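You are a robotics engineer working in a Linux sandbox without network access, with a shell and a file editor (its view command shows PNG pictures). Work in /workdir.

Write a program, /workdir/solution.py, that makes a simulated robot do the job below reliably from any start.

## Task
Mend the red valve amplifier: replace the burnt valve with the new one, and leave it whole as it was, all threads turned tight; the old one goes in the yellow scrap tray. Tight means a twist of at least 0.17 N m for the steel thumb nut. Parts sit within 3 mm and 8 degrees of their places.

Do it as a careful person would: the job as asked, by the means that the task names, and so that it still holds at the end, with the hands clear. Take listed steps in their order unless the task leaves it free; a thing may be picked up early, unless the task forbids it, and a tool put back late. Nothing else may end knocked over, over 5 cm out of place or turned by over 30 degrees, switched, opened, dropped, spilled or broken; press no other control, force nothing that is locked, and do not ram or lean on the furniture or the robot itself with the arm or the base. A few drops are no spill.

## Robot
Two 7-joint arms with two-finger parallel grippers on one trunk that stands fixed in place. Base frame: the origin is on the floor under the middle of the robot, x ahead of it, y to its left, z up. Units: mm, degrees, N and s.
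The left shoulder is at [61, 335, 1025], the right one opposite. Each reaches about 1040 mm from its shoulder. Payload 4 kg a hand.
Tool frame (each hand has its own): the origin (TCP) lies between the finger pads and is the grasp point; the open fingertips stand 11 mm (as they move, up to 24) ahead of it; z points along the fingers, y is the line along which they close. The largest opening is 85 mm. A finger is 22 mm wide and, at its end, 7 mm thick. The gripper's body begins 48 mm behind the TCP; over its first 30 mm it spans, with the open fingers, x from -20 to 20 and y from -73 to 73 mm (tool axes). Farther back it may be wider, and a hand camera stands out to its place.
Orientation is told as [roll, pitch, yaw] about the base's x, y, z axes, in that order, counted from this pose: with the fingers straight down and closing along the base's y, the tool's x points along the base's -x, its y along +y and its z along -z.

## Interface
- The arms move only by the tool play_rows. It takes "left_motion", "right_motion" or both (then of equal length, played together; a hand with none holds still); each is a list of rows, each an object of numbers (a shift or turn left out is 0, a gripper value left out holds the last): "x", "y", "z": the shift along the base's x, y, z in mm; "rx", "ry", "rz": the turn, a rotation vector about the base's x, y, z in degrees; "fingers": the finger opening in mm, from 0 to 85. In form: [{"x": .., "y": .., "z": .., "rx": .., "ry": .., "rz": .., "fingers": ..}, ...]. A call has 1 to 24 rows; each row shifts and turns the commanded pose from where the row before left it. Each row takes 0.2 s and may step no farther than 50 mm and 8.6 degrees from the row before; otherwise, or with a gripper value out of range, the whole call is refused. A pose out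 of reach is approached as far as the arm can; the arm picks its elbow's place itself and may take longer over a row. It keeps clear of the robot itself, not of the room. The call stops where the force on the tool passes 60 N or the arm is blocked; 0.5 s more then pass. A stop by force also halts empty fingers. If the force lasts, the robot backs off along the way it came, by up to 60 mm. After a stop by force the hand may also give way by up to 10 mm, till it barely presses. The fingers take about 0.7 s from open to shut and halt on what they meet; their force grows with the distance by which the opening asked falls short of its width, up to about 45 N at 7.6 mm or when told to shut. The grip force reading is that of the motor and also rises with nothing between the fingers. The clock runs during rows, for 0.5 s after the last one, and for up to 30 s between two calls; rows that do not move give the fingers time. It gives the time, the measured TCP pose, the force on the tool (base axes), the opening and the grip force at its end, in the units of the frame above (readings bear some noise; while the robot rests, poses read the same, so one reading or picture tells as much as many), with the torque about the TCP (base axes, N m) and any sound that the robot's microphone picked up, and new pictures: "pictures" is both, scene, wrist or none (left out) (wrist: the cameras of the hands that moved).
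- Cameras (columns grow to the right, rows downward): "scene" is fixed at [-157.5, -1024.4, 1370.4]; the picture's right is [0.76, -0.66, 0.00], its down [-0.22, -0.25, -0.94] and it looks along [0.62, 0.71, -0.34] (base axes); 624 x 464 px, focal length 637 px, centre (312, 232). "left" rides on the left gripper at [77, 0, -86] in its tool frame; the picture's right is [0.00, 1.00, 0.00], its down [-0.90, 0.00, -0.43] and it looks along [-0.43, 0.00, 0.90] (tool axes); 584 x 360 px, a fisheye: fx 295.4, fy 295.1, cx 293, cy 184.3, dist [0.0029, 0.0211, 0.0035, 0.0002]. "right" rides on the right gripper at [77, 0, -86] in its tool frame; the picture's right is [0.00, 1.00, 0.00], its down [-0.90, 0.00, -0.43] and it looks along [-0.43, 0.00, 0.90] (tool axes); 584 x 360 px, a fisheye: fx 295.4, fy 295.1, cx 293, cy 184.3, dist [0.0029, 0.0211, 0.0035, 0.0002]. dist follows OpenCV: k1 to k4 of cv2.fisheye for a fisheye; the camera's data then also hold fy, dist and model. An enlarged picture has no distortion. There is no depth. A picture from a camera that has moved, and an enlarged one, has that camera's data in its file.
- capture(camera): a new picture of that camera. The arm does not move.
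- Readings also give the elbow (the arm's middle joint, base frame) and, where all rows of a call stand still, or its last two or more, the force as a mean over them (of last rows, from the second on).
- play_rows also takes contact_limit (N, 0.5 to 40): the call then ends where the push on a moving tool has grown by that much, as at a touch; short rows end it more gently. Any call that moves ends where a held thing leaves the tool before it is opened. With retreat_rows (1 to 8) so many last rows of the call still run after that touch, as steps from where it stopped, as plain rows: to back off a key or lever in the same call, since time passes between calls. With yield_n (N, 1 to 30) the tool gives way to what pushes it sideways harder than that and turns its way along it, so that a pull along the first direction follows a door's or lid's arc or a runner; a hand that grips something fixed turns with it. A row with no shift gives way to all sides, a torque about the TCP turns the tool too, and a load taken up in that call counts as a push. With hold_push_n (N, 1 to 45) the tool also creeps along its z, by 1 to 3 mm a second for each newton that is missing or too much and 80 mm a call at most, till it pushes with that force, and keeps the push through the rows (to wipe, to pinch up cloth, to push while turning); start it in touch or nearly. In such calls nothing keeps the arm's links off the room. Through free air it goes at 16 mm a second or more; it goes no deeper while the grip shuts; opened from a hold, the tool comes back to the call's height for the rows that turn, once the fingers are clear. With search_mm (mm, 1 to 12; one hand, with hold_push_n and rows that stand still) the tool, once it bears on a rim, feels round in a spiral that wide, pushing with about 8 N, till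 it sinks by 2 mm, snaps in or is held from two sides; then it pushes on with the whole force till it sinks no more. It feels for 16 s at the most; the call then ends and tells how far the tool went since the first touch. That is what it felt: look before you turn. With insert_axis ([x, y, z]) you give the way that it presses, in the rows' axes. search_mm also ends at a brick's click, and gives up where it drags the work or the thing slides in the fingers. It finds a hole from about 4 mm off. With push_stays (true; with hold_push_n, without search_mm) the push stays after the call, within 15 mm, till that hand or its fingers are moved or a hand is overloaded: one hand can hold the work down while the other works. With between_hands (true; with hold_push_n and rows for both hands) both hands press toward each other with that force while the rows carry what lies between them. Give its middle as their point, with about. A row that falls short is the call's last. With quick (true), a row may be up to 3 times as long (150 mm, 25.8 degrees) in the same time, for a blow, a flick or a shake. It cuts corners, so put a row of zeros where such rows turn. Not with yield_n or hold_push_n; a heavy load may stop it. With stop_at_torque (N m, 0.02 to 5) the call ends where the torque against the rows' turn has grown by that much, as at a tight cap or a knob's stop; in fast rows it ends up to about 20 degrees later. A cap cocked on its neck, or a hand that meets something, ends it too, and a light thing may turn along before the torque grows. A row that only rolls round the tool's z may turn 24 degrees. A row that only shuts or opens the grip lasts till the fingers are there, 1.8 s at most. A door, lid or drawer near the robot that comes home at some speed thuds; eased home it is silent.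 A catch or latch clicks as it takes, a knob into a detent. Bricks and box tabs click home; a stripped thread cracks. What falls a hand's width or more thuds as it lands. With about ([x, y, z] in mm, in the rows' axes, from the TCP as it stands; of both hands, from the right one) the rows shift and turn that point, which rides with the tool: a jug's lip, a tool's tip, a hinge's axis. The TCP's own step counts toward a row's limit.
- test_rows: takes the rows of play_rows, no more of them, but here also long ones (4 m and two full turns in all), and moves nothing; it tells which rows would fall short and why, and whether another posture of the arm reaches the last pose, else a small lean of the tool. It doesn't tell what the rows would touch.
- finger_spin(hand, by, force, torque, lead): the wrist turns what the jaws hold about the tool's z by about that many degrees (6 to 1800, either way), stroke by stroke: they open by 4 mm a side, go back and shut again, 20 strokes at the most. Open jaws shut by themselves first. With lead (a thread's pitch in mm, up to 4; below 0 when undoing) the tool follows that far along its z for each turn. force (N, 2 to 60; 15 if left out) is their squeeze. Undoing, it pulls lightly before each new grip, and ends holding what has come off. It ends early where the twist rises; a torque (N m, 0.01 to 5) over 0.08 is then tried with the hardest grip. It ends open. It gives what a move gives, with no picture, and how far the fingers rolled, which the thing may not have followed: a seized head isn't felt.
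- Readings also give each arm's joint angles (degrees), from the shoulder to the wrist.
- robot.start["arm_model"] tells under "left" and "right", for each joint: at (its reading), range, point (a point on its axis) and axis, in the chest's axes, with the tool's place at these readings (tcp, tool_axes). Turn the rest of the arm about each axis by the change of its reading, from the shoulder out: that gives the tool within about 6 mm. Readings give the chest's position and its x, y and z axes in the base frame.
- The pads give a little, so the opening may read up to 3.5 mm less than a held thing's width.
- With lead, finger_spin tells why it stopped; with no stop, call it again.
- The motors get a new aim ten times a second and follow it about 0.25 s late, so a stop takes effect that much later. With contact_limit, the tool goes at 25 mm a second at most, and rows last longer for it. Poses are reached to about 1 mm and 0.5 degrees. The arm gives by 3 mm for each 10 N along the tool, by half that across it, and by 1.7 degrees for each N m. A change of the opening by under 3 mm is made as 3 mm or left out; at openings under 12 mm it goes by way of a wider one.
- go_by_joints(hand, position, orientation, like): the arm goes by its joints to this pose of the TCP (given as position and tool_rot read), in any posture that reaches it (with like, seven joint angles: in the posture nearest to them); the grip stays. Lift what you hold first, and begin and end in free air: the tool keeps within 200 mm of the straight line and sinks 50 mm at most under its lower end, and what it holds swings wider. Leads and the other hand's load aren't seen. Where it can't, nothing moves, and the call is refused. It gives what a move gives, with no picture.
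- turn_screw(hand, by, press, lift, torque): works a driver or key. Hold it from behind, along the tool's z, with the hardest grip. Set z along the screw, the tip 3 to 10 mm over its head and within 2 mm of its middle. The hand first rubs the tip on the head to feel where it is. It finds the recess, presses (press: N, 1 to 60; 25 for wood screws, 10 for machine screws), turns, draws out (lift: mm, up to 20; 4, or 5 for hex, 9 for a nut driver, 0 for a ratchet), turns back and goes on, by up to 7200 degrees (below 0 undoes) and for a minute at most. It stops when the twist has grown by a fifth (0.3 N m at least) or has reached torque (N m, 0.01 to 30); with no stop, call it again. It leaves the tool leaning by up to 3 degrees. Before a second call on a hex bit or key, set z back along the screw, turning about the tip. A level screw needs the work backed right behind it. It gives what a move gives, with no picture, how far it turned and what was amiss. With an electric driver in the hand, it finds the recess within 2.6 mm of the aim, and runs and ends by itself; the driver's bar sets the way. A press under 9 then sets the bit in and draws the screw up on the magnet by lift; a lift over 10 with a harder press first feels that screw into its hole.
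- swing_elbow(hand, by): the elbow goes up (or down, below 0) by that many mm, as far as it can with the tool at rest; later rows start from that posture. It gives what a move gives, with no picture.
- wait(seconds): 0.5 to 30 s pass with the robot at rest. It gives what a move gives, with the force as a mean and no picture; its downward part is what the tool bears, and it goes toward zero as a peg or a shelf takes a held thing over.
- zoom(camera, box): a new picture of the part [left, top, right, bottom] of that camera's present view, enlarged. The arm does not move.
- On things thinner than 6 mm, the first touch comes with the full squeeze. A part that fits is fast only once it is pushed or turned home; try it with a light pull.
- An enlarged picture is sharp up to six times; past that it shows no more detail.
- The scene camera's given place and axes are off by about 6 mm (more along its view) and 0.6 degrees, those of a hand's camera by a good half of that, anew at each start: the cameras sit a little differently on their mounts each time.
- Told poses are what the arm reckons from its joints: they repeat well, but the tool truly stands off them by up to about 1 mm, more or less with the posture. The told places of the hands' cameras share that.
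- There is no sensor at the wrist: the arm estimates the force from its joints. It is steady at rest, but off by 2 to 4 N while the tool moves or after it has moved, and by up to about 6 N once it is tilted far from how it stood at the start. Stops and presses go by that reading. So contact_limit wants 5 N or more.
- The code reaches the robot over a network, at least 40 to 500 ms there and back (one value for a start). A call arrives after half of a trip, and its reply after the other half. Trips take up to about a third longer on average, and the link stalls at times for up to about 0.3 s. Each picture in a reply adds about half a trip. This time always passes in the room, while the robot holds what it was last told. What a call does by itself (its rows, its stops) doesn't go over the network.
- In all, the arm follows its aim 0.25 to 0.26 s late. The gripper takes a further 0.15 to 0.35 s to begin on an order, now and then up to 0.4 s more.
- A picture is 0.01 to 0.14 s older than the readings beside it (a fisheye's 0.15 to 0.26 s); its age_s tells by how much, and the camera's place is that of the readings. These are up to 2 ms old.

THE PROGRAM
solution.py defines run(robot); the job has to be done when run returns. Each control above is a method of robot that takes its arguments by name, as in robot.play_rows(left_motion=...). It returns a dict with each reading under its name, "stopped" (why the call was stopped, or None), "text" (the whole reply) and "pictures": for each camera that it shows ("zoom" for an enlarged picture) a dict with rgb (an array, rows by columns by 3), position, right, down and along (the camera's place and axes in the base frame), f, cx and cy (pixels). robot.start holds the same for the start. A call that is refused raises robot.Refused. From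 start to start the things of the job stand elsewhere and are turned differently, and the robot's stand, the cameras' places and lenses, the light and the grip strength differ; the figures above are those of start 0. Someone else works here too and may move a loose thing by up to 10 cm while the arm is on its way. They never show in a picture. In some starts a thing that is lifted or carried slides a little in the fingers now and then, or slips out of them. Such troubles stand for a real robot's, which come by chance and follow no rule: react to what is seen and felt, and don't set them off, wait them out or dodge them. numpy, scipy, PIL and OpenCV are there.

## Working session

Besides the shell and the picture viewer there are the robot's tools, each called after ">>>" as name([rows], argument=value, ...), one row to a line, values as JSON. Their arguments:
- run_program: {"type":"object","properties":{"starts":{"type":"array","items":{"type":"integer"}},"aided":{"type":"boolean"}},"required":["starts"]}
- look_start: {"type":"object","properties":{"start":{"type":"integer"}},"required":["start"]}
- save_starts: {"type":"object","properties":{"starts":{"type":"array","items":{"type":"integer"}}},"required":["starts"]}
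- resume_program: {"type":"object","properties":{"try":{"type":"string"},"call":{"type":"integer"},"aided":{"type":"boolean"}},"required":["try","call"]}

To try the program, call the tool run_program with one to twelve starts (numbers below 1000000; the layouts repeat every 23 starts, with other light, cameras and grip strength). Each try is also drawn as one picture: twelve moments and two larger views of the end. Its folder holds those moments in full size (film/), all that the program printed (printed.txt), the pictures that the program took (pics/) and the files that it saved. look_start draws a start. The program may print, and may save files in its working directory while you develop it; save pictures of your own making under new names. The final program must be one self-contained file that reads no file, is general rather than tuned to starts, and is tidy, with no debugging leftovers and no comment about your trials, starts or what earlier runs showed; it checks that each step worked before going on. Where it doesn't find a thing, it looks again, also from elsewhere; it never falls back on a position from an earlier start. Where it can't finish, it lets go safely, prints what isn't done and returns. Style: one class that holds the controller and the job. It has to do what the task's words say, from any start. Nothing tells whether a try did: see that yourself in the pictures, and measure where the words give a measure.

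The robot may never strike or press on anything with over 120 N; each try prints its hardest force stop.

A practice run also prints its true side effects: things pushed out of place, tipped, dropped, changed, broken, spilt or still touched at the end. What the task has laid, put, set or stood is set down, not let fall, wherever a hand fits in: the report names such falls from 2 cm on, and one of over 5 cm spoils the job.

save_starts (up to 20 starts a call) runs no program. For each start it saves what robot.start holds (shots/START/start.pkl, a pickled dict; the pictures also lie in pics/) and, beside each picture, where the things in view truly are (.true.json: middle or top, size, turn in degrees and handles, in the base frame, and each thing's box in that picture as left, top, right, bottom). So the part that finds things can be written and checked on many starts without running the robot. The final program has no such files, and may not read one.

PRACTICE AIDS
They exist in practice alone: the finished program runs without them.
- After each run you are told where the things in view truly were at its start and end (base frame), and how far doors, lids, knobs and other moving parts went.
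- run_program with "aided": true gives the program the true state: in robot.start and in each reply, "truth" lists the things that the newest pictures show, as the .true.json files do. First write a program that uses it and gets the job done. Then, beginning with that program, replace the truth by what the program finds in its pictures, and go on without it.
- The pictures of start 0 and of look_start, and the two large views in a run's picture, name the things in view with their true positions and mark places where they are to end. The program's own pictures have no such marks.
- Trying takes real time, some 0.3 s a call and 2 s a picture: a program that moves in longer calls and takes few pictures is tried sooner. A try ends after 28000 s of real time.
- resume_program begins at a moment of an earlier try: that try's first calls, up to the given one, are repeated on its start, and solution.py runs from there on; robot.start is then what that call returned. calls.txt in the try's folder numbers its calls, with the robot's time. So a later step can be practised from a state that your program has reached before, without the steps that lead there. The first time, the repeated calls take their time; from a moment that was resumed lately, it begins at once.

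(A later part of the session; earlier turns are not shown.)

>>> run_program(starts=[138,139,140,141,142,143,145,146,148,149,151,154], aided=true)

```text
start 138: the program ran to its end; ended at 937 s after 451 calls; force stops 0; side effects: none; picture: runs/032_start138/film.png
truly, at the start (base frame, mm): red valve amplifier middle [650.0, -24.0, 799.0], turned -92.0 degrees; black valve guard middle [620.0, -23.0, 840.0], turned -92.0 degrees; small valve middle [622.0, 37.0, 828.0], turned -92.0 degrees; small valve middle [621.0, -3.0, 828.0], turned -92.0 degrees; new valve middle [769.0, -408.0, 766.0], turned -32.0 degrees; steel thumb nut middle [625.0, 103.0, 807.0], turned -92.0 degrees; steel thumb nut middle [616.0, -149.0, 807.0], turned -92.0 degrees; burnt valve middle [619.0, -69.0, 837.0], turned -92.0 degrees; yellow scrap tray top [930.0, 194.0, 754.0], turned -111.0 degrees; blue cloth middle [718.0, 260.0, 771.0], its own corners [[605.0, 240.0, 751.0], [709.0, 260.0, 751.0], [843.0, 333.0, 752.0], [680.0, 218.0, 754.0]], 18% lying open
truly, at the end (base frame, mm): red valve amplifier middle [650.0, -24.0, 799.0], turned -92.0 degrees; black valve guard middle [620.0, -23.0, 840.0], turned -92.0 degrees; new valve middle [769.0, -408.0, 766.0], turned -32.0 degrees; steel thumb nut middle [625.0, 103.0, 807.0], turned -92.0 degrees; steel thumb nut middle [616.0, -149.0, 807.0], turned -77.0 degrees; burnt valve middle [619.0, -69.0, 837.0], turned -92.0 degrees; yellow scrap tray top [930.0, 194.0, 754.0], turned -111.0 degrees; wooden valve holder middle [699.0, -344.0, 762.0], turned -97.0 degrees; blue cloth middle [718.0, 260.0, 771.0], its own corners [[605.0, 240.0, 751.0], [709.0, 260.0, 751.0], [843.0, 333.0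, 752.0], [680.0, 218.0, 754.0]], 18% lying open
The amplifier is mended.

start 139: the program ran to its end; ended at 1196 s after 509 calls; force stops 0; side effects: none; picture: runs/032_start139/film.png
truly, at the start (base frame, mm): red valve amplifier middle [690.0, 45.0, 799.0], turned -89.0 degrees; black valve guard middle [661.0, 44.0, 840.0], turned -89.0 degrees; small valve middle [660.0, 104.0, 828.0], turned -89.0 degrees; small valve middle [661.0, 64.0, 828.0], turned -89.0 degrees; new valve middle [675.0, -198.0, 766.0], turned -11.0 degrees; steel thumb nut middle [659.0, 170.0, 807.0], turned -89.0 degrees; steel thumb nut middle [663.0, -82.0, 807.0], turned -89.0 degrees; burnt valve middle [662.0, -2.0, 837.0], turned -89.0 degrees; yellow scrap tray top [940.0, 254.0, 754.0], turned -100.0 degrees
truly, at the end (base frame, mm): red valve amplifier middle [691.0, 45.0, 799.0], turned -89.0 degrees; black valve guard middle [661.0, 44.0, 840.0], turned -89.0 degrees; small valve middle [660.0, 104.0, 828.0], turned -89.0 degrees; small valve middle [661.0, 64.0, 828.0], turned -89.0 degrees; new valve middle [675.0, -198.0, 766.0], turned -11.0 degrees; steel thumb nut middle [659.0, 170.0, 807.0], turned -89.0 degrees; steel thumb nut middle [663.0, -82.0, 807.0], turned 136.0 degrees; burnt valve middle [662.0, -2.0, 837.0], turned -89.0 degrees; yellow scrap tray top [940.0, 254.0, 754.0], turned -100.0 degrees; blue cloth middle [718.0, 360.0, 771.0], its own corners [[605.0, 340.0, 751.0], [709.0, 360.0, 751.0], [843.0, 433.0, 752.0], [680.0, 318.0, 754.0]], 18% lying open; wooden valve holder middle [653.0, -244.0, 762.0], turned -109.0 degrees
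The amplifier is mended.

start 140: the program ran to its end; ended at 954 s after 412 calls; force stops 0; side effects: none; picture: runs/032_start140/film.png
truly, at the start (base frame, mm): red valve amplifier middle [654.0, 31.0, 799.0], turned -87.0 degrees; black valve guard middle [625.0, 30.0, 840.0], turned -87.0 degrees; small valve middle [622.0, 90.0, 828.0], turned -87.0 degrees; small valve middle [624.0, 50.0, 828.0], turned -87.0 degrees; new valve middle [730.0, -263.0, 766.0], turned -10.0 degrees; steel thumb nut middle [619.0, 156.0, 807.0], turned -87.0 degrees; steel thumb nut middle [631.0, -96.0, 807.0], turned -87.0 degrees; burnt valve middle [627.0, -16.0, 837.0], turned -87.0 degrees; yellow scrap tray top [851.0, 248.0, 754.0], turned -91.0 degrees; wooden valve holder middle [646.0, -280.0, 762.0], turned -110.0 degrees; blue cloth middle [668.0, 360.0, 771.0], its own corners [[555.0, 340.0, 751.0], [659.0, 360.0, 751.0], [793.0, 433.0, 752.0], [630.0, 318.0, 754.0]], 18% lying open
truly, at the end (base frame, mm): red valve amplifier middle [654.0, 31.0, 799.0], turned -87.0 degrees; black valve guard middle [625.0, 30.0, 840.0], turned -87.0 degrees; small valve middle [622.0, 90.0, 828.0], turned -87.0 degrees; small valve middle [624.0, 50.0, 828.0], turned -87.0 degrees; new valve middle [730.0, -263.0, 766.0], turned -10.0 degrees; steel thumb nut middle [619.0, 156.0, 807.0], turned 137.0 degrees; steel thumb nut middle [631.0, -96.0, 807.0], turned -87.0 degrees; burnt valve middle [627.0, -16.0, 837.0], turned -87.0 degrees; yellow scrap tray top [851.0, 248.0, 754.0], turned -91.0 degrees; blue cloth middle [664.0, 362.0, 767.0], its own corners [[555.0, 340.0, 751.0], [661.0, 364.0, 751.0], [793.0, 432.0, 752.0],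 [628.0, 315.0, 751.0]], 20% lying open; wooden valve holder middle [646.0, -280.0, 762.0], turned -110.0 degrees
The amplifier is mended.

start 141: the program ran to its end; ended at 1568 s after 743 calls; force stops 0; side effects: none; picture: runs/032_start141/film.png
truly, at the start (base frame, mm): red valve amplifier middle [627.0, 31.0, 799.0], turned -105.0 degrees; black valve guard middle [599.0, 38.0, 840.0], turned -105.0 degrees; small valve middle [614.0, 96.0, 828.0], turned -105.0 degrees; small valve middle [604.0, 58.0, 828.0], turned -105.0 degrees; new valve middle [713.0, -328.0, 766.0], turned -173.0 degrees; steel thumb nut middle [631.0, 160.0, 807.0], turned -105.0 degrees; steel thumb nut middle [566.0, -83.0, 807.0], turned -105.0 degrees; burnt valve middle [587.0, -6.0, 837.0], turned -105.0 degrees; yellow scrap tray top [871.0, 199.0, 754.0], turned -85.0 degrees; blue cloth middle [668.0, 310.0, 771.0], its own corners [[555.0, 290.0, 751.0], [659.0, 310.0, 751.0], [793.0, 383.0, 752.0], [630.0, 268.0, 754.0]], 18% lying open; wooden valve holder middle [622.0, -283.0, 762.0], turned -85.0 degrees
truly, at the end (base frame, mm): red valve amplifier middle [627.0, 31.0, 799.0], turned -105.0 degrees; black valve guard middle [599.0, 38.0, 840.0], turned -105.0 degrees; new valve middle [713.0, -328.0, 766.0], turned -173.0 degrees; steel thumb nut middle [594.0, 14.0, 892.0], turned 169.0 degrees; steel thumb nut middle [566.0, -83.0, 807.0], turned -105.0 degrees; yellow scrap tray top [871.0, 199.0, 754.0], turned -85.0 degrees; blue cloth middle [668.0, 310.0, 771.0], its own corners [[555.0, 290.0, 751.0], [659.0, 310.0, 751.0], [793.0, 383.0, 752.0], [630.0, 268.0, 754.0]], 18% lying open; wooden valve holder middle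 [623.0, -285.0, 762.0], turned -83.0 degrees
Not done: screw the left thumb nut tight

start 142: the program ran to its end; ended at 766 s after 402 calls; force stops 0; side effects: none; picture: runs/032_start142/film.png
truly, at the start (base frame, mm): red valve amplifier middle [679.0, 57.0, 799.0], turned -75.0 degrees; black valve guard middle [651.0, 50.0, 840.0], turned -75.0 degrees; small valve middle [636.0, 108.0, 828.0], turned -75.0 degrees; small valve middle [646.0, 69.0, 828.0], turned -75.0 degrees; new valve middle [675.0, -319.0, 766.0], turned 62.0 degrees; steel thumb nut middle [619.0, 171.0, 807.0], turned -75.0 degrees; steel thumb nut middle [683.0, -72.0, 807.0], turned -75.0 degrees; burnt valve middle [663.0, 5.0, 837.0], turned -75.0 degrees; yellow scrap tray top [923.0, 189.0, 754.0], turned -88.0 degrees
truly, at the end (base frame, mm): red valve amplifier middle [679.0, 57.0, 799.0], turned -75.0 degrees; black valve guard middle [651.0, 50.0, 840.0], turned -75.0 degrees; small valve middle [635.0, 108.0, 828.0], turned -75.0 degrees; small valve middle [646.0, 69.0, 828.0], turned -75.0 degrees; new valve middle [675.0, -319.0, 766.0], turned 62.0 degrees; steel thumb nut middle [619.0, 171.0, 807.0], turned -75.0 degrees; steel thumb nut middle [677.0, -432.0, 758.0], turned -87.0 degrees; burnt valve middle [663.0, 5.0, 837.0], turned -75.0 degrees; yellow scrap tray top [923.0, 189.0, 754.0], turned -88.0 degrees; blue cloth middle [718.0, 310.0, 771.0], its own corners [[605.0, 290.0, 751.0], [709.0, 310.0, 751.0], [843.0, 383.0, 752.0], [680.0, 268.0, 754.0]], 18% lying open; wooden valve holder middle [728.0, -329.0, 762.0], turned -104.0 degrees
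Not done: screw the right thumb nut tight

start 143: the program ran to its end; ended at 1139 s after 519 calls; force stops 0; side effects: none; picture: runs/032_start143/film.png
truly, at the start (base frame, mm): red valve amplifier middle [682.0, 28.0, 799.0], turned -88.0 degrees; black valve guard middle [653.0, 27.0, 840.0], turned -88.0 degrees; small valve middle [650.0, 86.0, 828.0], turned -88.0 degrees; small valve middle [652.0, 47.0, 828.0], turned -88.0 degrees; new valve middle [672.0, -320.0, 766.0], turned -154.0 degrees; steel thumb nut middle [648.0, 152.0, 807.0], turned -88.0 degrees; steel thumb nut middle [658.0, -99.0, 807.0], turned -88.0 degrees; burnt valve middle [655.0, -19.0, 837.0], turned -88.0 degrees; yellow scrap tray top [929.0, 211.0, 754.0], turned -102.0 degrees
truly, at the end (base frame, mm): red valve amplifier middle [682.0, 28.0, 799.0], turned -88.0 degrees; black valve guard middle [653.0, 27.0, 840.0], turned -88.0 degrees; new valve middle [672.0, -320.0, 766.0], turned -154.0 degrees; steel thumb nut middle [648.0, 152.0, 807.0], turned -166.0 degrees; steel thumb nut middle [658.0, -99.0, 807.0], turned -88.0 degrees; yellow scrap tray top [929.0, 211.0, 754.0], turned -102.0 degrees; blue cloth middle [718.0, 310.0, 771.0], its own corners [[605.0, 290.0, 751.0], [709.0, 310.0, 751.0], [843.0, 383.0, 752.0], [680.0, 268.0, 754.0]], 18% lying open; wooden valve holder middle [745.0, -295.0, 762.0], turned -62.0 degrees
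The amplifier is mended.

start 145: the program ran to its end; ended at 712 s after 316 calls; force stops 0; side effects: none; picture: runs/032_start145/film.png
truly, at the start (base frame, mm): red valve amplifier middle [627.0, 45.0, 799.0], turned -75.0 degrees; black valve guard middle [599.0, 37.0, 840.0], turned -75.0 degrees; small valve middle [583.0, 95.0, 828.0], turned -75.0 degrees; small valve middle [593.0, 57.0, 828.0], turned -75.0 degrees; new valve middle [549.0, -308.0, 766.0], turned 8.0 degrees; steel thumb nut middle [566.0, 159.0, 807.0], turned -75.0 degrees; steel thumb nut middle [632.0, -84.0, 807.0], turned -75.0 degrees; burnt valve middle [611.0, -7.0, 837.0], turned -75.0 degrees; yellow scrap tray top [871.0, 203.0, 754.0], turned -72.0 degrees; wooden valve holder middle [662.0, -257.0, 762.0], turned -101.0 degrees; blue cloth middle [668.0, 310.0, 771.0], its own corners [[555.0, 290.0, 751.0], [659.0, 310.0, 751.0], [793.0, 383.0, 752.0], [630.0, 268.0, 754.0]], 18% lying open
truly, at the end (base frame, mm): red valve amplifier middle [627.0, 45.0, 799.0], turned -75.0 degrees; black valve guard middle [599.0, 37.0, 840.0], turned -75.0 degrees; new valve middle [549.0, -308.0, 766.0], turned 8.0 degrees; steel thumb nut middle [566.0, 159.0, 807.0], turned -75.0 degrees; steel thumb nut middle [632.0, -84.0, 807.0], turned 24.0 degrees; yellow scrap tray top [871.0, 203.0, 754.0], turned -72.0 degrees; blue cloth middle [668.0, 310.0, 771.0], its own corners [[555.0, 290.0, 751.0], [659.0, 310.0, 751.0], [793.0, 383.0, 752.0], [630.0, 268.0, 754.0]], 18% lying open; wooden valve holder middle [662.0, -257.0, 762.0], turned -101.0 degrees
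The amplifier is mended.

start 146: the program ran to its end; ended at 988 s after 532 calls; force stops 0; side effects: none; picture: runs/032_start146/film.png
truly, at the start (base frame, mm): red valve amplifier middle [671.0, -60.0, 799.0], turned -96.0 degrees; black valve guard middle [642.0, -57.0, 840.0], turned -96.0 degrees; small valve middle [647.0, 3.0, 828.0], turned -96.0 degrees; new valve middle [753.0, -305.0, 765.0], turned 87.0 degrees; steel thumb nut middle [654.0, 68.0, 807.0], turned -96.0 degrees; steel thumb nut middle [629.0, -182.0, 807.0], turned -96.0 degrees; burnt valve middle [637.0, -103.0, 837.0], turned -96.0 degrees; yellow scrap tray top [883.0, 174.0, 754.0], turned -106.0 degrees; blue cloth middle [668.0, 310.0, 771.0], its own corners [[555.0, 290.0, 751.0], [659.0, 310.0, 751.0], [793.0, 383.0, 752.0], [630.0, 268.0, 754.0]], 18% lying open
truly, at the end (base frame, mm): red valve amplifier middle [671.0, -60.0, 799.0], turned -96.0 degrees; black valve guard middle [642.0, -57.0, 840.0], turned -96.0 degrees; new valve middle [753.0, -305.0, 765.0], turned 87.0 degrees; steel thumb nut middle [654.0, 68.0, 807.0], turned -96.0 degrees; steel thumb nut middle [619.0, -380.0, 758.0], turned 84.0 degrees; yellow scrap tray top [883.0, 174.0, 754.0], turned -106.0 degrees; blue cloth middle [668.0, 310.0, 771.0], its own corners [[555.0, 290.0, 751.0], [659.0, 310.0, 751.0], [793.0, 383.0, 752.0], [630.0, 268.0, 754.0]], 18% lying open; wooden valve holder middle [661.0, -302.0, 762.0], turned -89.0 degrees
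Not done: screw the right thumb nut tight

start 148: the program ran to its end; ended at 917 s after 413 calls; force stops 0; side effects: none; picture: runs/032_start148/film.png
truly, at the start (base frame, mm): red valve amplifier middle [550.0, -392.0, 799.0], turned -143.0 degrees; black valve guard middle [532.0, -369.0, 840.0], turned -143.0 degrees; small valve middle [580.0, -332.0, 828.0], turned -143.0 degrees; small valve middle [548.0, -357.0, 828.0], turned -143.0 degrees; new valve middle [374.0, -622.0, 765.0], turned -25.0 degrees; steel thumb nut middle [633.0, -292.0, 807.0], turned -143.0 degrees; steel thumb nut middle [432.0, -445.0, 807.0], turned -143.0 degrees; burnt valve middle [496.0, -397.0, 837.0], turned -143.0 degrees; yellow scrap tray top [900.0, -427.0, 754.0], turned -146.0 degrees; wooden valve holder middle [324.0, -609.0, 762.0], turned -117.0 degrees
truly, at the end (base frame, mm): red valve amplifier middle [550.0, -392.0, 799.0], turned -143.0 degrees; black valve guard middle [532.0, -369.0, 840.0], turned -143.0 degrees; small valve middle [580.0, -332.0, 828.0], turned -143.0 degrees; small valve middle [548.0, -357.0, 828.0], turned -143.0 degrees; new valve middle [374.0, -622.0, 765.0], turned -25.0 degrees; steel thumb nut middle [633.0, -292.0, 807.0], turned -143.0 degrees; steel thumb nut middle [432.0, -445.0, 807.0], turned 43.0 degrees; burnt valve middle [496.0, -397.0, 837.0], turned -143.0 degrees; yellow scrap tray top [900.0, -427.0, 754.0], turned -146.0 degrees; wooden valve holder middle [324.0, -609.0, 762.0], turned -117.0 degrees; blue cloth middle [798.0, -217.0, 771.0], its own corners [[704.0, -152.0, 751.0], [791.0, -211.0, 751.0], [938.0, -255.0, 752.0], [741.0, -220.0, 754.0]], 18% lying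 open; yellow scrap tray middle [900.0, -427.0, 765.0], turned -146.0 degrees
The amplifier is mended.

start 149: the program ran to its end; ended at 831 s after 360 calls; force stops 0; side effects: none; picture: runs/032_start149/film.png
truly, at the start (base frame, mm): red valve amplifier middle [613.0, 23.0, 799.0], turned -106.0 degrees; black valve guard middle [585.0, 31.0, 840.0], turned -106.0 degrees; small valve middle [601.0, 89.0, 828.0], turned -106.0 degrees; small valve middle [590.0, 50.0, 828.0], turned -106.0 degrees; new valve middle [645.0, -327.0, 765.0], turned -96.0 degrees; steel thumb nut middle [619.0, 152.0, 807.0], turned -106.0 degrees; steel thumb nut middle [551.0, -90.0, 807.0], turned -106.0 degrees; burnt valve middle [573.0, -13.0, 837.0], turned -106.0 degrees; yellow scrap tray top [873.0, 196.0, 754.0], turned -81.0 degrees; wooden valve holder middle [650.0, -273.0, 762.0], turned -74.0 degrees; blue cloth middle [668.0, 310.0, 771.0], its own corners [[555.0, 290.0, 751.0], [659.0, 310.0, 751.0], [793.0, 383.0, 752.0], [630.0, 268.0, 754.0]], 18% lying open
truly, at the end (base frame, mm): red valve amplifier middle [613.0, 23.0, 799.0], turned -106.0 degrees; black valve guard middle [585.0, 31.0, 840.0], turned -106.0 degrees; small valve middle [601.0, 89.0, 828.0], turned -106.0 degrees; small valve middle [590.0, 50.0, 828.0], turned -106.0 degrees; new valve middle [645.0, -327.0, 765.0], turned -96.0 degrees; steel thumb nut middle [619.0, 152.0, 807.0], turned -105.0 degrees; steel thumb nut middle [551.0, -90.0, 807.0], turned 68.0 degrees; burnt valve middle [573.0, -13.0, 837.0], turned -106.0 degrees; yellow scrap tray top [873.0, 196.0, 754.0], turned -81.0 degrees; blue cloth middle [668.0, 310.0, 771.0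], its own corners [[555.0, 290.0, 751.0], [659.0, 310.0, 751.0], [793.0, 383.0, 752.0], [630.0, 268.0, 754.0]], 18% lying open; wooden valve holder middle [650.0, -273.0, 762.0], turned -74.0 degrees
The amplifier is mended.

start 151: the program ran to its end; ended at 826 s after 371 calls; force stops 0; side effects: none; picture: runs/032_start151/film.png
truly, at the start (base frame, mm): red valve amplifier middle [608.0, 22.0, 799.0], turned -87.0 degrees; black valve guard middle [579.0, 20.0, 840.0], turned -87.0 degrees; small valve middle [576.0, 80.0, 828.0], turned -87.0 degrees; small valve middle [578.0, 40.0, 828.0], turned -87.0 degrees; new valve middle [671.0, -401.0, 766.0], turned -123.0 degrees; steel thumb nut middle [573.0, 146.0, 807.0], turned -87.0 degrees; steel thumb nut middle [585.0, -105.0, 807.0], turned -87.0 degrees; burnt valve middle [581.0, -25.0, 837.0], turned -87.0 degrees; yellow scrap tray top [879.0, 157.0, 754.0], turned -114.0 degrees; blue cloth middle [668.0, 260.0, 771.0], its own corners [[555.0, 240.0, 751.0], [659.0, 260.0, 751.0], [793.0, 333.0, 752.0], [630.0, 218.0, 754.0]], 18% lying open
truly, at the end (base frame, mm): red valve amplifier middle [608.0, 22.0, 799.0], turned -87.0 degrees; black valve guard middle [579.0, 20.0, 840.0], turned -87.0 degrees; small valve middle [576.0, 80.0, 828.0], turned -87.0 degrees; small valve middle [578.0, 40.0, 828.0], turned -87.0 degrees; new valve middle [671.0, -401.0, 766.0], turned -123.0 degrees; steel thumb nut middle [572.0, 146.0, 807.0], turned 106.0 degrees; steel thumb nut middle [585.0, -105.0, 807.0], turned -87.0 degrees; burnt valve middle [581.0, -26.0, 837.0], turned -87.0 degrees; yellow scrap tray top [879.0, 157.0, 754.0], turned -114.0 degrees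; wooden valve holder middle [621.0, -373.0, 762.0], turned -84.0 degrees; blue cloth middle [668.0, 260.0, 771.0], its own corners [[555.0, 240.0, 751.0], [659.0, 260.0, 751.0], [793.0, 333.0, 752.0], [630.0, 218.0, 754.0]], 18% lying open
The amplifier is mended.

start 154: the program ran to its end; ended at 1066 s after 424 calls; force stops 0; side effects: none; picture: runs/032_start154/film.png
truly, at the start (base frame, mm): red valve amplifier middle [698.0, -111.0, 799.0], turned -103.0 degrees; black valve guard middle [669.0, -104.0, 840.0], turned -103.0 degrees; small valve middle [683.0, -46.0, 828.0], turned -103.0 degrees; small valve middle [674.0, -85.0, 828.0], turned -103.0 degrees; new valve middle [577.0, -404.0, 766.0], turned -162.0 degrees; steel thumb nut middle [697.0, 19.0, 807.0], turned -103.0 degrees; steel thumb nut middle [641.0, -227.0, 807.0], turned -103.0 degrees; burnt valve middle [659.0, -149.0, 837.0], turned -103.0 degrees; yellow scrap tray top [854.0, 168.0, 754.0], turned -101.0 degrees; blue cloth middle [668.0, 260.0, 771.0], its own corners [[555.0, 240.0, 751.0], [659.0, 260.0, 751.0], [793.0, 333.0, 752.0], [630.0, 218.0, 754.0]], 18% lying open
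truly, at the end (base frame, mm): red valve amplifier middle [698.0, -111.0, 799.0], turned -103.0 degrees; black valve guard middle [669.0, -104.0, 840.0], turned -103.0 degrees; small valve middle [683.0, -46.0, 828.0], turned -103.0 degrees; small valve middle [674.0, -85.0, 828.0], turned -103.0 degrees; new valve middle [577.0, -404.0, 766.0], turned -162.0 degrees; steel thumb nut middle [697.0, 19.0, 807.0], turned -151.0 degrees; steel thumb nut middle [641.0, -227.0, 807.0], turned -103.0 degrees; burnt valve middle [659.0, -149.0, 837.0], turned -103.0 degrees; yellow scrap tray top [854.0, 168.0, 754.0], turned -101.0 degrees; wooden valve holder middle [655.0, -361.0, 762.0], turned -103.0 degrees; blue cloth middle [668.0, 260.0, 771.0], its own corners [[555.0, 240.0, 751.0], [659.0, 260.0, 751.0], [793.0, 333.0, 752.0], [630.0, 218.0, 754.0]], 18% lying open
The amplifier is mended.
```

```bash
cd /workdir/runs; for s in 138 139 140 141 142 143 145 146 148 149 151 154; do echo "--- $s: $(grep -E '^!!|dropped about' 032_start$s/log.txt | grep -v 'slipped out' | cut -c1-75 | sed 's/dropped about/D/; s/thumb nut//' | uniq -c | sed 's/^ *1 //; s/  */ /g' | tr '\n' ';' | cut -c1-420) real slips: $(( $(grep -c 'slipped out' 032_start$s/log.txt) - $(grep -c 'dropped about' 032_start$s/log.txt) ))"; done; for s in 142 146; do echo "--- $s"; grep -E "spot .*nut|!!|dropped|grasp|lift|release|made way" 032_start$s/log.txt | cut -c1-170 | awk 'NR>4' | head -24; done
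```

```text
--- 138:  D [ 630.5 -469.8 807.6]; D [ 610. -215.6 853.4]; D [ 611.7 -212.8 851.5];!! The amplifier is mended.; real slips: 0
--- 139:  D [ 657.9 -145.2 851.9]; D [ 644.6 -376.5 825.2]; D [ 664.1 -129. 853.9];!! The amplifier is mended.; real slips: 0
--- 140:  D [591. 202.3 834.2]; D [589.5 208.2 831.3]; D [595.2 197.4 837.7]; 2 !! there is no way to take the left ;!! The amplifier is mended.; real slips: 0
--- 141:  D [536.4 213.6 808.7]; D [591.5 183.7 839.3];!! there is no way to take the left ;!! the fingers missed the left ; D [601.4 49.2 907.8];!! the left is nowhere to be seen;!! there is no way to take the left ;!! the left seems to have been moved;!! the left is nowhere to be seen;!! Not done: screw the left tight; real slips: 1
--- 142:  D [ 637.7 -183.6 818.4]; D [ 610.9 -155.7 814.5]; D [ 641. -378.1 822.2]; 7 !! there is no way to take the right ;!! Not done: screw the right tight; real slips: 0
--- 143:  D [591.9 387.9 848. ]; D [591.9 387.5 847. ]; D [609.8 323.1 851.2]; 2 !! there is no way to take the left ;!! The amplifier is mended.; real slips: 0
--- 145:  D [ 637.3 -241.8 837.2]; D [ 632.4 -109.2 845.6]; D [ 623.8 -111.2 873.8];!! The amplifier is mended.; real slips: 0
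--- 146:  D [ 605.6 -307.3 834.5]; D [ 623.9 -215.3 839.9]; 3 !! there is no way to take the right ;!! the right seems to have been moved; D [ 629.5 -181.9 861.4];!! Not done: screw the right tight; real slips: 3
--- 148:  D [ 448.8 -508.7 867.7]; D [ 465.9 -571.2 832.4]; D [ 329. -740.1 813.5];!! The amplifier is mended.; real slips: 0
--- 149:  D [ 553.1 -222.7 840.4]; D [ 551.9 -109. 852.7]; D [ 568.6 -234.3 844.5];!! The amplifier is mended.; real slips: 1
--- 151:  D [545.7 245.9 844.8];!! there is no way to take the left ; D [572.7 146.4 861.4]; D [573.1 146.3 861.5];!! The amplifier is mended.; real slips: 0
--- 154:  D [573.4 107.4 808.3]; D [574.6 113.8 820. ]; D [657.5 49.8 850.4];!! The amplifier is mended.; real slips: 0
--- 142
  spot right thumb nut r130 right views [31, 32] True [0.9, 0.89, 0.52, 0.51] at [ 598.8 -169.5  758.4] err [-0.2  0.5  0.4] yaw 179.6/-154.0 tilt 0.0/0 cpu 9.2
  spot right thumb nut r25 right views [33, 34] True [0.91] at [ 598.6 -169.2  758.3] err [-0.4  0.8  0.3] yaw -179.2/-154.0 tilt 0.0/0 cpu 0.1
  spot right thumb nut r25 right views [37, 38] True [0.91] at [ 598.8 -169.5  758.2] err [-0.2  0.5  0.2] yaw -179.1/-154.0 tilt 0.0/0 cpu 0.1
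  grasp right thumb nut right lean 0 camera below h 10 tool lean 0 cpu 0.0
  lift right thumb nut right strokes 33 width 23.1 force 41.4 joints [ 14.  51.  -4.  80.   4.  50. -19.] t 432.1
  dropped about [ 610.9 -155.7  814.5]
!! the right thumb nut slipped out of the fingers
  spot right thumb nut r25 right views [42, 43] True [0.79, 0.77, 0.62, 0.55] at [ 573.7 -191.4  758.3] err [-0.3  0.6  0.3] yaw -0.8/65.0 tilt 180.0/180 cpu 4.2
  grasp right thumb nut right lean 120 camera below h 2 tool lean 60 cpu 0.0
  lift right thumb nut right strokes 33 width 24.4 force 41.7 joints [-29. 100. -90.  48.  39.  95. 101.] t 480.2
  release right thumb nut [ 624.1 -243.6  763.6] F [0.3, -0.1, 0.8]
  made way True cpu 3.1
  made way True cpu 3.8
  spot right thumb nut r25 right views [46, 47] True [0.84] at [ 624.  -243.5  763.3] err [-0.   0.5  1.3] yaw -101.2/31.0 tilt 89.9/90 cpu 0.1
  grasp right thumb nut right lean 45 camera below h 13 tool lean 45 cpu 0.0
  lift right thumb nut right strokes 33 width 23.1 force 41.6 joints [ -24.   96. -100.   37.   58.  104.  103.] t 530.4
  release right thumb nut [ 625.9 -490.9  758.8] F [-0.2, 2.0, 1.3]
  made way True cpu 1.3
  spot right thumb nut r25 right views [50, 51] True [0.89] at [ 627.  -489.6  758.7] err [-0.   0.4  0.7] yaw 61.3/128.0 tilt 0.2/0 cpu 0.1
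  grasp right thumb nut right lean 0 camera below h 10 tool lean 0 cpu 0.0
  lift right thumb nut right strokes 33 width 23.1 force 41.8 joints [ -33.   59.  -35.   73.   35.   58. -126.] t 582.3
  dropped about [ 641.  -378.1  822.2]
!! the right thumb nut slipped out of the fingers
  spot right thumb nut r25 right views [55, 56] True [0.61, 0.52, 0.49, 0.45] at [ 657.5 -348.6  762.3] err [-19.5  83.4   4.3] yaw -34.5/-87.0 tilt 90.0/180 cpu 4.2
--- 146
  spot right thumb nut r130 right views [31, 32] True [0.9, 0.9, 0.5, 0.49] at [ 613.5 -264.7  757.9] err [ 0.5 -0.7 -0.1] yaw -179.7/-56.0 tilt 0.0/0 cpu 10.0
  spot right thumb nut r25 right views [33, 34] True [0.92] at [ 613.8 -264.2  758. ] err [ 0.8 -0.2  0. ] yaw 177.8/-56.0 tilt 0.0/0 cpu 0.1
  spot right thumb nut r25 right views [37, 38] True [0.92] at [ 613.8 -264.1  758. ] err [ 0.8 -0.1  0. ] yaw 177.2/-56.0 tilt 0.0/0 cpu 0.1
  grasp right thumb nut right lean 0 camera below h 10 tool lean 0 cpu 0.0
  lift right thumb nut right strokes 33 width 24.8 force 34.3 joints [-17.  61. -48.  80.  48.  61.  77.] t 417.8
  dropped about [ 623.9 -215.3  839.9]
!! the right thumb nut slipped out of the fingers
  spot right thumb nut r25 right views [42, 43] True [0.55, 0.54, 0.53, 0.49] at [ 621.  -223.3  761.9] err [-2.   4.7 -0.1] yaw -18.0/-8.0 tilt 90.0/90 cpu 7.2
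  made way False cpu 1.3
  made way False cpu 3.3
  made way False cpu 4.0
!! there is no way to take the right thumb nut
  spot right thumb nut r25 right views [46, 47] True [0.57, 0.53, 0.5, 0.5] at [ 620.3 -223.4  761.9] err [-2.7  4.6 -0.1] yaw -16.0/-8.0 tilt 90.0/90 cpu 6.8
  made way False cpu 1.5
  made way False cpu 3.8
  made way False cpu 4.6
!! there is no way to take the right thumb nut
  spot right thumb nut r25 right views [50, 51] True [0.58, 0.56, 0.56, 0.55] at [ 620.4 -222.7  761.9] err [-2.6  5.3 -0.1] yaw -13.9/-8.0 tilt 90.0/90 cpu 5.9
  made way False cpu 1.5
  made way False cpu 4.0
  made way False cpu 4.7
!! there is no way to take the right thumb nut
  spot right thumb nut r25 right views [54, 55] True [0.77, 0.57, 0.53, 0.51] at [ 623.6 -227.6  761.7] err [ 0.6  0.4 -0.3] yaw 82.1/-8.0 tilt 90.0/90 cpu 6.4
  grasp right thumb nut right lean 120 camera top h 2 tool lean 30 cpu 0.0
```

```bash
cd /workdir/runs && F='spot .*nut|!!|dropped|grasp|lift|release|check .*nut|left the tool'; echo 142; grep -E "$F" 032_start142/log.txt | cut -c1-175 | awk 'NR>28' | grep -v "made way" | head -8;  echo 146; grep -E "$F" 032_start146/log.txt | cut -c1-175 | awk 'NR>21' | head -42
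```

```text
142
  spot right thumb nut r25 right views [55, 56] True [0.61, 0.52, 0.49, 0.45] at [ 657.5 -348.6  762.3] err [-19.5  83.4   4.3] yaw -34.5/-87.0 tilt 90.0/180 cpu 4.2
!! there is no way to take the right thumb nut
  spot right thumb nut r25 right views [59, 60] True [0.6, 0.6, 0.58, 0.57] at [ 659.9 -348.5  762.4] err [-17.1  83.5   4.4] yaw -26.8/-87.0 tilt 90.0/180 cpu 3.7
!! there is no way to take the right thumb nut
  spot right thumb nut r25 right views [63, 64] True [0.56, 0.56, 0.56, 0.48] at [ 661.2 -345.3  762.3] err [-15.8  86.7   4.3] yaw 163.6/-87.0 tilt 90.0/180 cpu 3.9
!! there is no way to take the right thumb nut
  spot right thumb nut r25 right views [67, 68] True [0.63, 0.56, 0.54, 0.54] at [ 661.9 -343.7  762.3] err [-15.1  88.3   4.3] yaw 166.4/-87.0 tilt 90.0/180 cpu 4.3
!! there is no way to take the right thumb nut
146
  lift right thumb nut right strokes 33 width 23.1 force 33.3 joints [-15.  54. -14.  85. -27.  45. -71.] t 565.8
    stop in row 24 (right hand): the held thing left the tool [ 618.1 -413.9  828.2] [-1.8, 0.8, -1.5] 574.9
!! the right thumb nut slipped out of the fingers
  spot right thumb nut r25 right views [59, 60] True [0.54, 0.47, 0.41, 0.36] at [ 629.2 -395.2  761.9] err [-2.8 -7.2 -0.1] yaw -28.6/-109.0 tilt 90.0/90 cpu 4.1
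  grasp right thumb nut right lean 90 camera top h 11 tool lean 0 cpu 0.0
  check right thumb nut view 61 [0.8] at [ 629.2 -395.2  761.9] err [-2.8 -7.2 -0.1] yaw -28.6/-109.0 tilt 90.0/90
!! the right thumb nut seems to have been moved
  spot right thumb nut r25 right views [64, 65] True [0.84, 0.84, 0.84, 0.54] at [ 632.1 -388.5  761.9] err [ 0.1 -0.5 -0.1] yaw -19.3/-109.0 tilt 90.0/90 cpu 4.6
  grasp right thumb nut right lean 90 camera top h 11 tool lean 0 cpu 0.0
  check right thumb nut view 66 [0.81] at [ 632.1 -388.5  761.9] err [ 0.1 -0.5 -0.1] yaw -19.3/-109.0 tilt 90.0/90
  lift right thumb nut right strokes 33 width 24.8 force 33.6 joints [-22.  69. -57.  68.  65.  82. 124.] t 646.1
  release right thumb nut [ 583.4 -401.1  762.6] F [-2.3, -0.7, -1.1]
  spot right thumb nut r25 right views [68, 69] True [0.84] at [ 580.2 -402.2  762.5] err [ 0.2 -0.2  0.5] yaw 135.9/31.0 tilt 89.6/90 cpu 0.1
  grasp right thumb nut left lean 45 camera top h 13 tool lean 45 cpu 0.0
  check right thumb nut view 70 [0.82] at [ 580.2 -402.2  762.5] err [ 0.2 -0.2  0.5] yaw 135.9/31.0 tilt 89.6/90
  lift right thumb nut right strokes 33 width 23.1 force 34.0 joints [  60.   75.   53.  112.   39.   14. -135.] t 698.0
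  release right thumb nut [ 581.9 -433.5  758.5] F [-5.3, 0.1, 2.6]
  spot right thumb nut r25 right views [72, 73] True [0.9] at [ 582.3 -434.1  758.3] err [ 0.3 -0.1  0.3] yaw -120.9/127.0 tilt 0.3/0 cpu 0.1
  grasp right thumb nut right lean 0 camera below h 10 tool lean 0 cpu 0.0
  check right thumb nut view 74 [0.8] at [ 582.3 -434.1  758.3] err [ 0.3 -0.1  0.3] yaw -120.9/127.0 tilt 0.3/0
  lift right thumb nut right strokes 33 width 24.5 force 34.0 joints [-40.  62. -55.  86.  55.  62.  46.] t 748.9
  dropped about [ 629.5 -181.9  861.4]
!! the right thumb nut slipped out of the fingers
  spot right thumb nut r25 right views [77, 78] False [0.42, 0.35, 0.34, 0.34] at [ 629.6 -182.1  811. ] err [35.6 68.9 49. ] yaw -95.7/67.0 tilt 0.5/90 cpu 4.0
  spot right thumb nut r130 right views [79, 80] False [0.48, 0.39, 0.38, 0.37] at [ 629.6 -182.1  811. ] err [35.6 68.9 49. ] yaw -95.7/67.0 tilt 0.5/90 cpu 8.2
  spot right thumb nut r130 right views [81, 82] True [0.59, 0.39, 0.38, 0.34] at [ 594.5 -250.8  761.8] err [ 0.5  0.2 -0.2] yaw 157.1/67.0 tilt 90.0/90 cpu 7.2
  spot right thumb nut r25 right views [83, 84] True [0.86] at [ 594.6 -251.   761.8] err [ 0.6  0.  -0.2] yaw 156.9/67.0 tilt 90.0/90 cpu 0.1
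  grasp right thumb nut right lean 90 camera below h 11 tool lean 15 cpu 0.0
  check right thumb nut view 85 [0.83] at [ 594.6 -251.   761.8] err [ 0.6  0.  -0.2] yaw 156.9/67.0 tilt 90.0/90
  lift right thumb nut right strokes 33 width 23.1 force 33.4 joints [-15.  57. -44.  85.  44.  57. -64.] t 834.8
  release right thumb nut [ 725.4 -470.6  761.8] F [-1.7, 1.1, -0.4]
  spot right thumb nut r25 right views [87, 88] True [0.87] at [ 725.7 -470.1  761.8] err [-0.3 -0.1 -0.2] yaw 41.9/60.0 tilt 90.1/90 cpu 0.1
  grasp right thumb nut right lean 45 camera top h 13 tool lean 45 cpu 0.0
  check right thumb nut view 89 [0.83] at [ 725.7 -470.1  761.8] err [-0.3 -0.1 -0.2] yaw 41.9/60.0 tilt 90.1/90
  lift right thumb nut right strokes 33 width 23.1 force 33.8 joints [-16.  55. -20. 103. 126.  37.  42.] t 882.6
    stop in row 7 (right hand): the held thing left the tool [ 711.  -461.9  798.9] [-0.1, 1.8, 0.6] 884.7
!! the right thumb nut slipped out of the fingers
  spot right thumb nut r25 right views [92, 93] True [0.88, 0.49, 0.47, 0.45] at [ 731.  -479.2  760.1] err [-0.   0.8  0.1] yaw -157.4/-10.0 tilt 50.0/50 cpu 4.1
  grasp right thumb nut right lean 30 camera below h 14 tool lean 22 cpu 0.0
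  check right thumb nut view 94 [0.78] at [ 731.  -479.2  760.1] err [-0.   0.8  0.1] yaw -157.4/-10.0 tilt 50.0/50
  lift right thumb nut right strokes 33 width 23.1 force 33.7 joints [ -39.   64.  -44.   71.   38.   43. -162.] t 929.6
  release right thumb nut [ 652.9 -503.7  758. ] F [-4.8, -1.1, 0.3]
```

```bash
cd /workdir/runs && F='spot .*nut|!!|dropped|grasp|lift|release|check .*nut|left the tool'; echo 141; grep -E "$F" 032_start141/log.txt | grep -v False | cut -c1-175 | awk 'NR>8' | head -30; for s in 140 143 151; do echo $s; grep -E "$F" 032_start$s/log.txt | grep -B1 -A4 "no way" | cut -c1-175 | head -12; done
```

```text
141
  release left thumb nut [536.3 213.7 758.7] F [-1.4, 0.5, -0.3]
  spot left thumb nut r25 left views [39, 40] True [0.9] at [536.4 213.9 758.5] err [ 0.4 -0.1  0.5] yaw 29.7/-128.0 tilt 0.2/0 cpu 0.1
  grasp left thumb nut left lean 0 camera below h 10 tool lean 0 cpu 0.0
  check left thumb nut view 41 [0.83] at [536.4 213.9 758.5] err [ 0.4 -0.1  0.5] yaw 29.7/-128.0 tilt 0.2/0
  lift left thumb nut left strokes 33 width 23.2 force 36.9 joints [ -9.  50. -37.  96.  39.  47. 104.] t 508.1
  dropped about [591.5 183.7 839.3]
!! the left thumb nut slipped out of the fingers
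  spot left thumb nut r25 left views [44, 45] True [0.52, 0.48, 0.46, 0.42] at [606.3 203.2 762.1] err [44.3 -0.8  0.1] yaw -101.6/-131.0 tilt 90.0/90 cpu 6.1
!! there is no way to take the left thumb nut
  spot left thumb nut r130 left views [54, 55] True [0.51, 0.5, 0.5, 0.47] at [589.1 121.9 807.8] err [ 27.1 -82.1  45.8] yaw 165.2/-131.0 tilt 90.0/90 cpu 7.0
  spot left thumb nut r25 left views [56, 57] True [0.57, 0.57, 0.55, 0.55] at [578.5 130.3 807.9] err [ 16.5 -73.7  45.9] yaw 163.8/-131.0 tilt 90.0/90 cpu 5.0
  grasp left thumb nut right lean 45 camera below h 13 tool lean 45 cpu 0.0
  check left thumb nut view 58 [0.5] at [578.5 130.3 807.9] err [ 16.5 -73.7  45.9] yaw 163.8/-131.0 tilt 90.0/90
!! the fingers missed the left thumb nut
  spot left thumb nut r130 left views [63, 64] True [0.52, 0.51, 0.5, 0.43] at [561.6 203.3 762. ] err [-0.4 -0.7  0. ] yaw 138.1/-131.0 tilt 90.0/90 cpu 7.8
  spot left thumb nut r25 left views [65, 66] True [0.82] at [562.1 204.4 761.9] err [ 0.1  0.4 -0.1] yaw 138.8/-131.0 tilt 90.0/90 cpu 0.1
  grasp left thumb nut right lean 90 camera top h 11 tool lean 15 cpu 0.0
  check left thumb nut view 67 [0.83] at [562.1 204.4 761.9] err [ 0.1  0.4 -0.1] yaw 138.8/-131.0 tilt 90.0/90
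  lift left thumb nut right strokes 33 width 24.7 force 37.2 joints [ 25.  79. -72.  55.  78.  69.  60.] t 745.0
    stop in row 19 (right hand): the held thing left the tool [ 616.7 -281.2  930.5] [-1.5, 0.9, -1.3] 753.0
!! the left thumb nut slipped out of the fingers
  spot left thumb nut r130 right views [72, 73] True [0.75, 0.74, 0.46, 0.45] at [ 603.1 -235.7  758. ] err [-1.9  0.3  0. ] yaw 179.9/-167.0 tilt 180.0/180 cpu 6.6
  spot left thumb nut r25 right views [74, 75] True [0.76] at [ 603.4 -235.4  758. ] err [-1.6  0.6 -0. ] yaw 179.9/-167.0 tilt 180.0/180 cpu 0.1
  grasp left thumb nut right lean 135 camera below h 2 tool lean 45 cpu 0.0
  check left thumb nut view 76 [0.7] at [ 603.4 -235.4  758. ] err [-1.6  0.6 -0. ] yaw 179.9/-167.0 tilt 180.0/180
  lift left thumb nut right strokes 33 width 24.7 force 36.9 joints [  20.   65.  -26.   76.   65.   81. -146.] t 826.7
  release left thumb nut [ 534.9 -488.5  765.8] F [-0.6, 0.3, 1.4]
  spot left thumb nut r25 right views [78, 79] True [0.88] at [ 536.2 -489.2  765.2] err [-1.8  0.8  3.2] yaw 11.4/150.0 tilt 89.9/90 cpu 0.1
  grasp left thumb nut right lean 45 camera top h 13 tool lean 45 cpu 0.0
  check left thumb nut view 80 [0.88] at [ 536.2 -489.2  765.2] err [-1.8  0.8  3.2] yaw 11.4/150.0 tilt 89.9/90
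140
  spot left thumb nut r25 left views [53, 54] True [0.76] at [603.4 329.6 759.8] err [ 0.4 -0.4 -0.2] yaw -57.5/-25.0 tilt 50.0/50 cpu 0.1
!! there is no way to take the left thumb nut
  spot left thumb nut r25 left views [57, 58] True [0.78] at [603.2 329.4 759.6] err [ 0.2 -0.6 -0.4] yaw -57.4/-25.0 tilt 50.0/50 cpu 0.1
!! there is no way to take the left thumb nut
  spot left thumb nut r25 left views [61, 62] True [0.72] at [603.1 329.2 759.5] err [ 0.1 -0.8 -0.5] yaw -57.5/-25.0 tilt 50.0/50 cpu 0.1
  grasp left thumb nut left lean 30 camera top h 14 tool lean 20 cpu 0.0
  check left thumb nut view 63 [0.94] at [603.1 329.2 759.5] err [ 0.1 -0.8 -0.5] yaw -57.5/-25.0 tilt 50.0/50
  lift left thumb nut left strokes 33 width 23.2 force 32.6 joints [-22.  61. -50.  79.  51.  67.  21.] t 670.8
143
  spot left thumb nut r25 left views [60, 61] True [0.53, 0.44, 0.43, 0.42] at [611.9 304.8 762. ] err [ -23.1 -119.2    4. ] yaw -35.2/-37.0 tilt 90.0/180 cpu 4.8
!! there is no way to take the left thumb nut
  spot left thumb nut r25 left views [64, 65] True [0.54, 0.45, 0.42, 0.41] at [612.5 304.7 761.9] err [ -22.5 -119.3    3.9] yaw -32.3/-37.0 tilt 90.0/180 cpu 4.6
!! there is no way to take the left thumb nut
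  spot left thumb nut r25 left views [68, 69] False [0.4, 0.35, 0.35, 0.34] at [612.5 304.7 761.9] err [ -22.5 -119.3    3.9] yaw -32.3/-37.0 tilt 90.0/180 cpu 4.3
  spot left thumb nut r130 left views [70, 71] True [0.77, 0.77, 0.56, 0.55] at [635.2 422.8 757.9] err [ 0.2 -1.2 -0.1] yaw 179.4/-37.0 tilt 180.0/180 cpu 8.1
  spot left thumb nut r25 left views [72, 73] True [0.73] at [635.5 422.9 757.5] err [ 0.5 -1.1 -0.5] yaw 179.6/-37.0 tilt 180.0/180 cpu 0.1
  grasp left thumb nut left lean 120 camera below h 2 tool lean 60 cpu 0.0
151
  spot left thumb nut r25 left views [33, 34] True [0.56, 0.41, 0.41, 0.4] at [578.9 285.2 761.6] err [ 12.9 109.2 -42.4] yaw -24.3/-40.0 tilt 90.0/0 cpu 4.5
!! there is no way to take the left thumb nut
  spot left thumb nut r25 left views [37, 38] False [0.45, 0.45, 0.44, 0.42] at [578.9 285.2 761.6] err [ 12.9 109.2 -42.4] yaw -24.3/-40.0 tilt 90.0/0 cpu 5.1
  spot left thumb nut r130 left views [39, 40] True [0.87, 0.86, 0.54, 0.54] at [565.7 176.4 803.5] err [-0.3  0.4 -0.5] yaw -179.5/-40.0 tilt 0.0/0 cpu 9.6
  spot left thumb nut r25 left views [41, 42] True [0.88, 0.92, 0.91, 0.35] at [566.3 175.3 802.5] err [ 0.3 -0.7 -1.5] yaw -179.4/-40.0 tilt 0.2/0 cpu 0.4
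  grasp left thumb nut left lean 0 camera below h 10 tool lean 0 cpu 0.0
```

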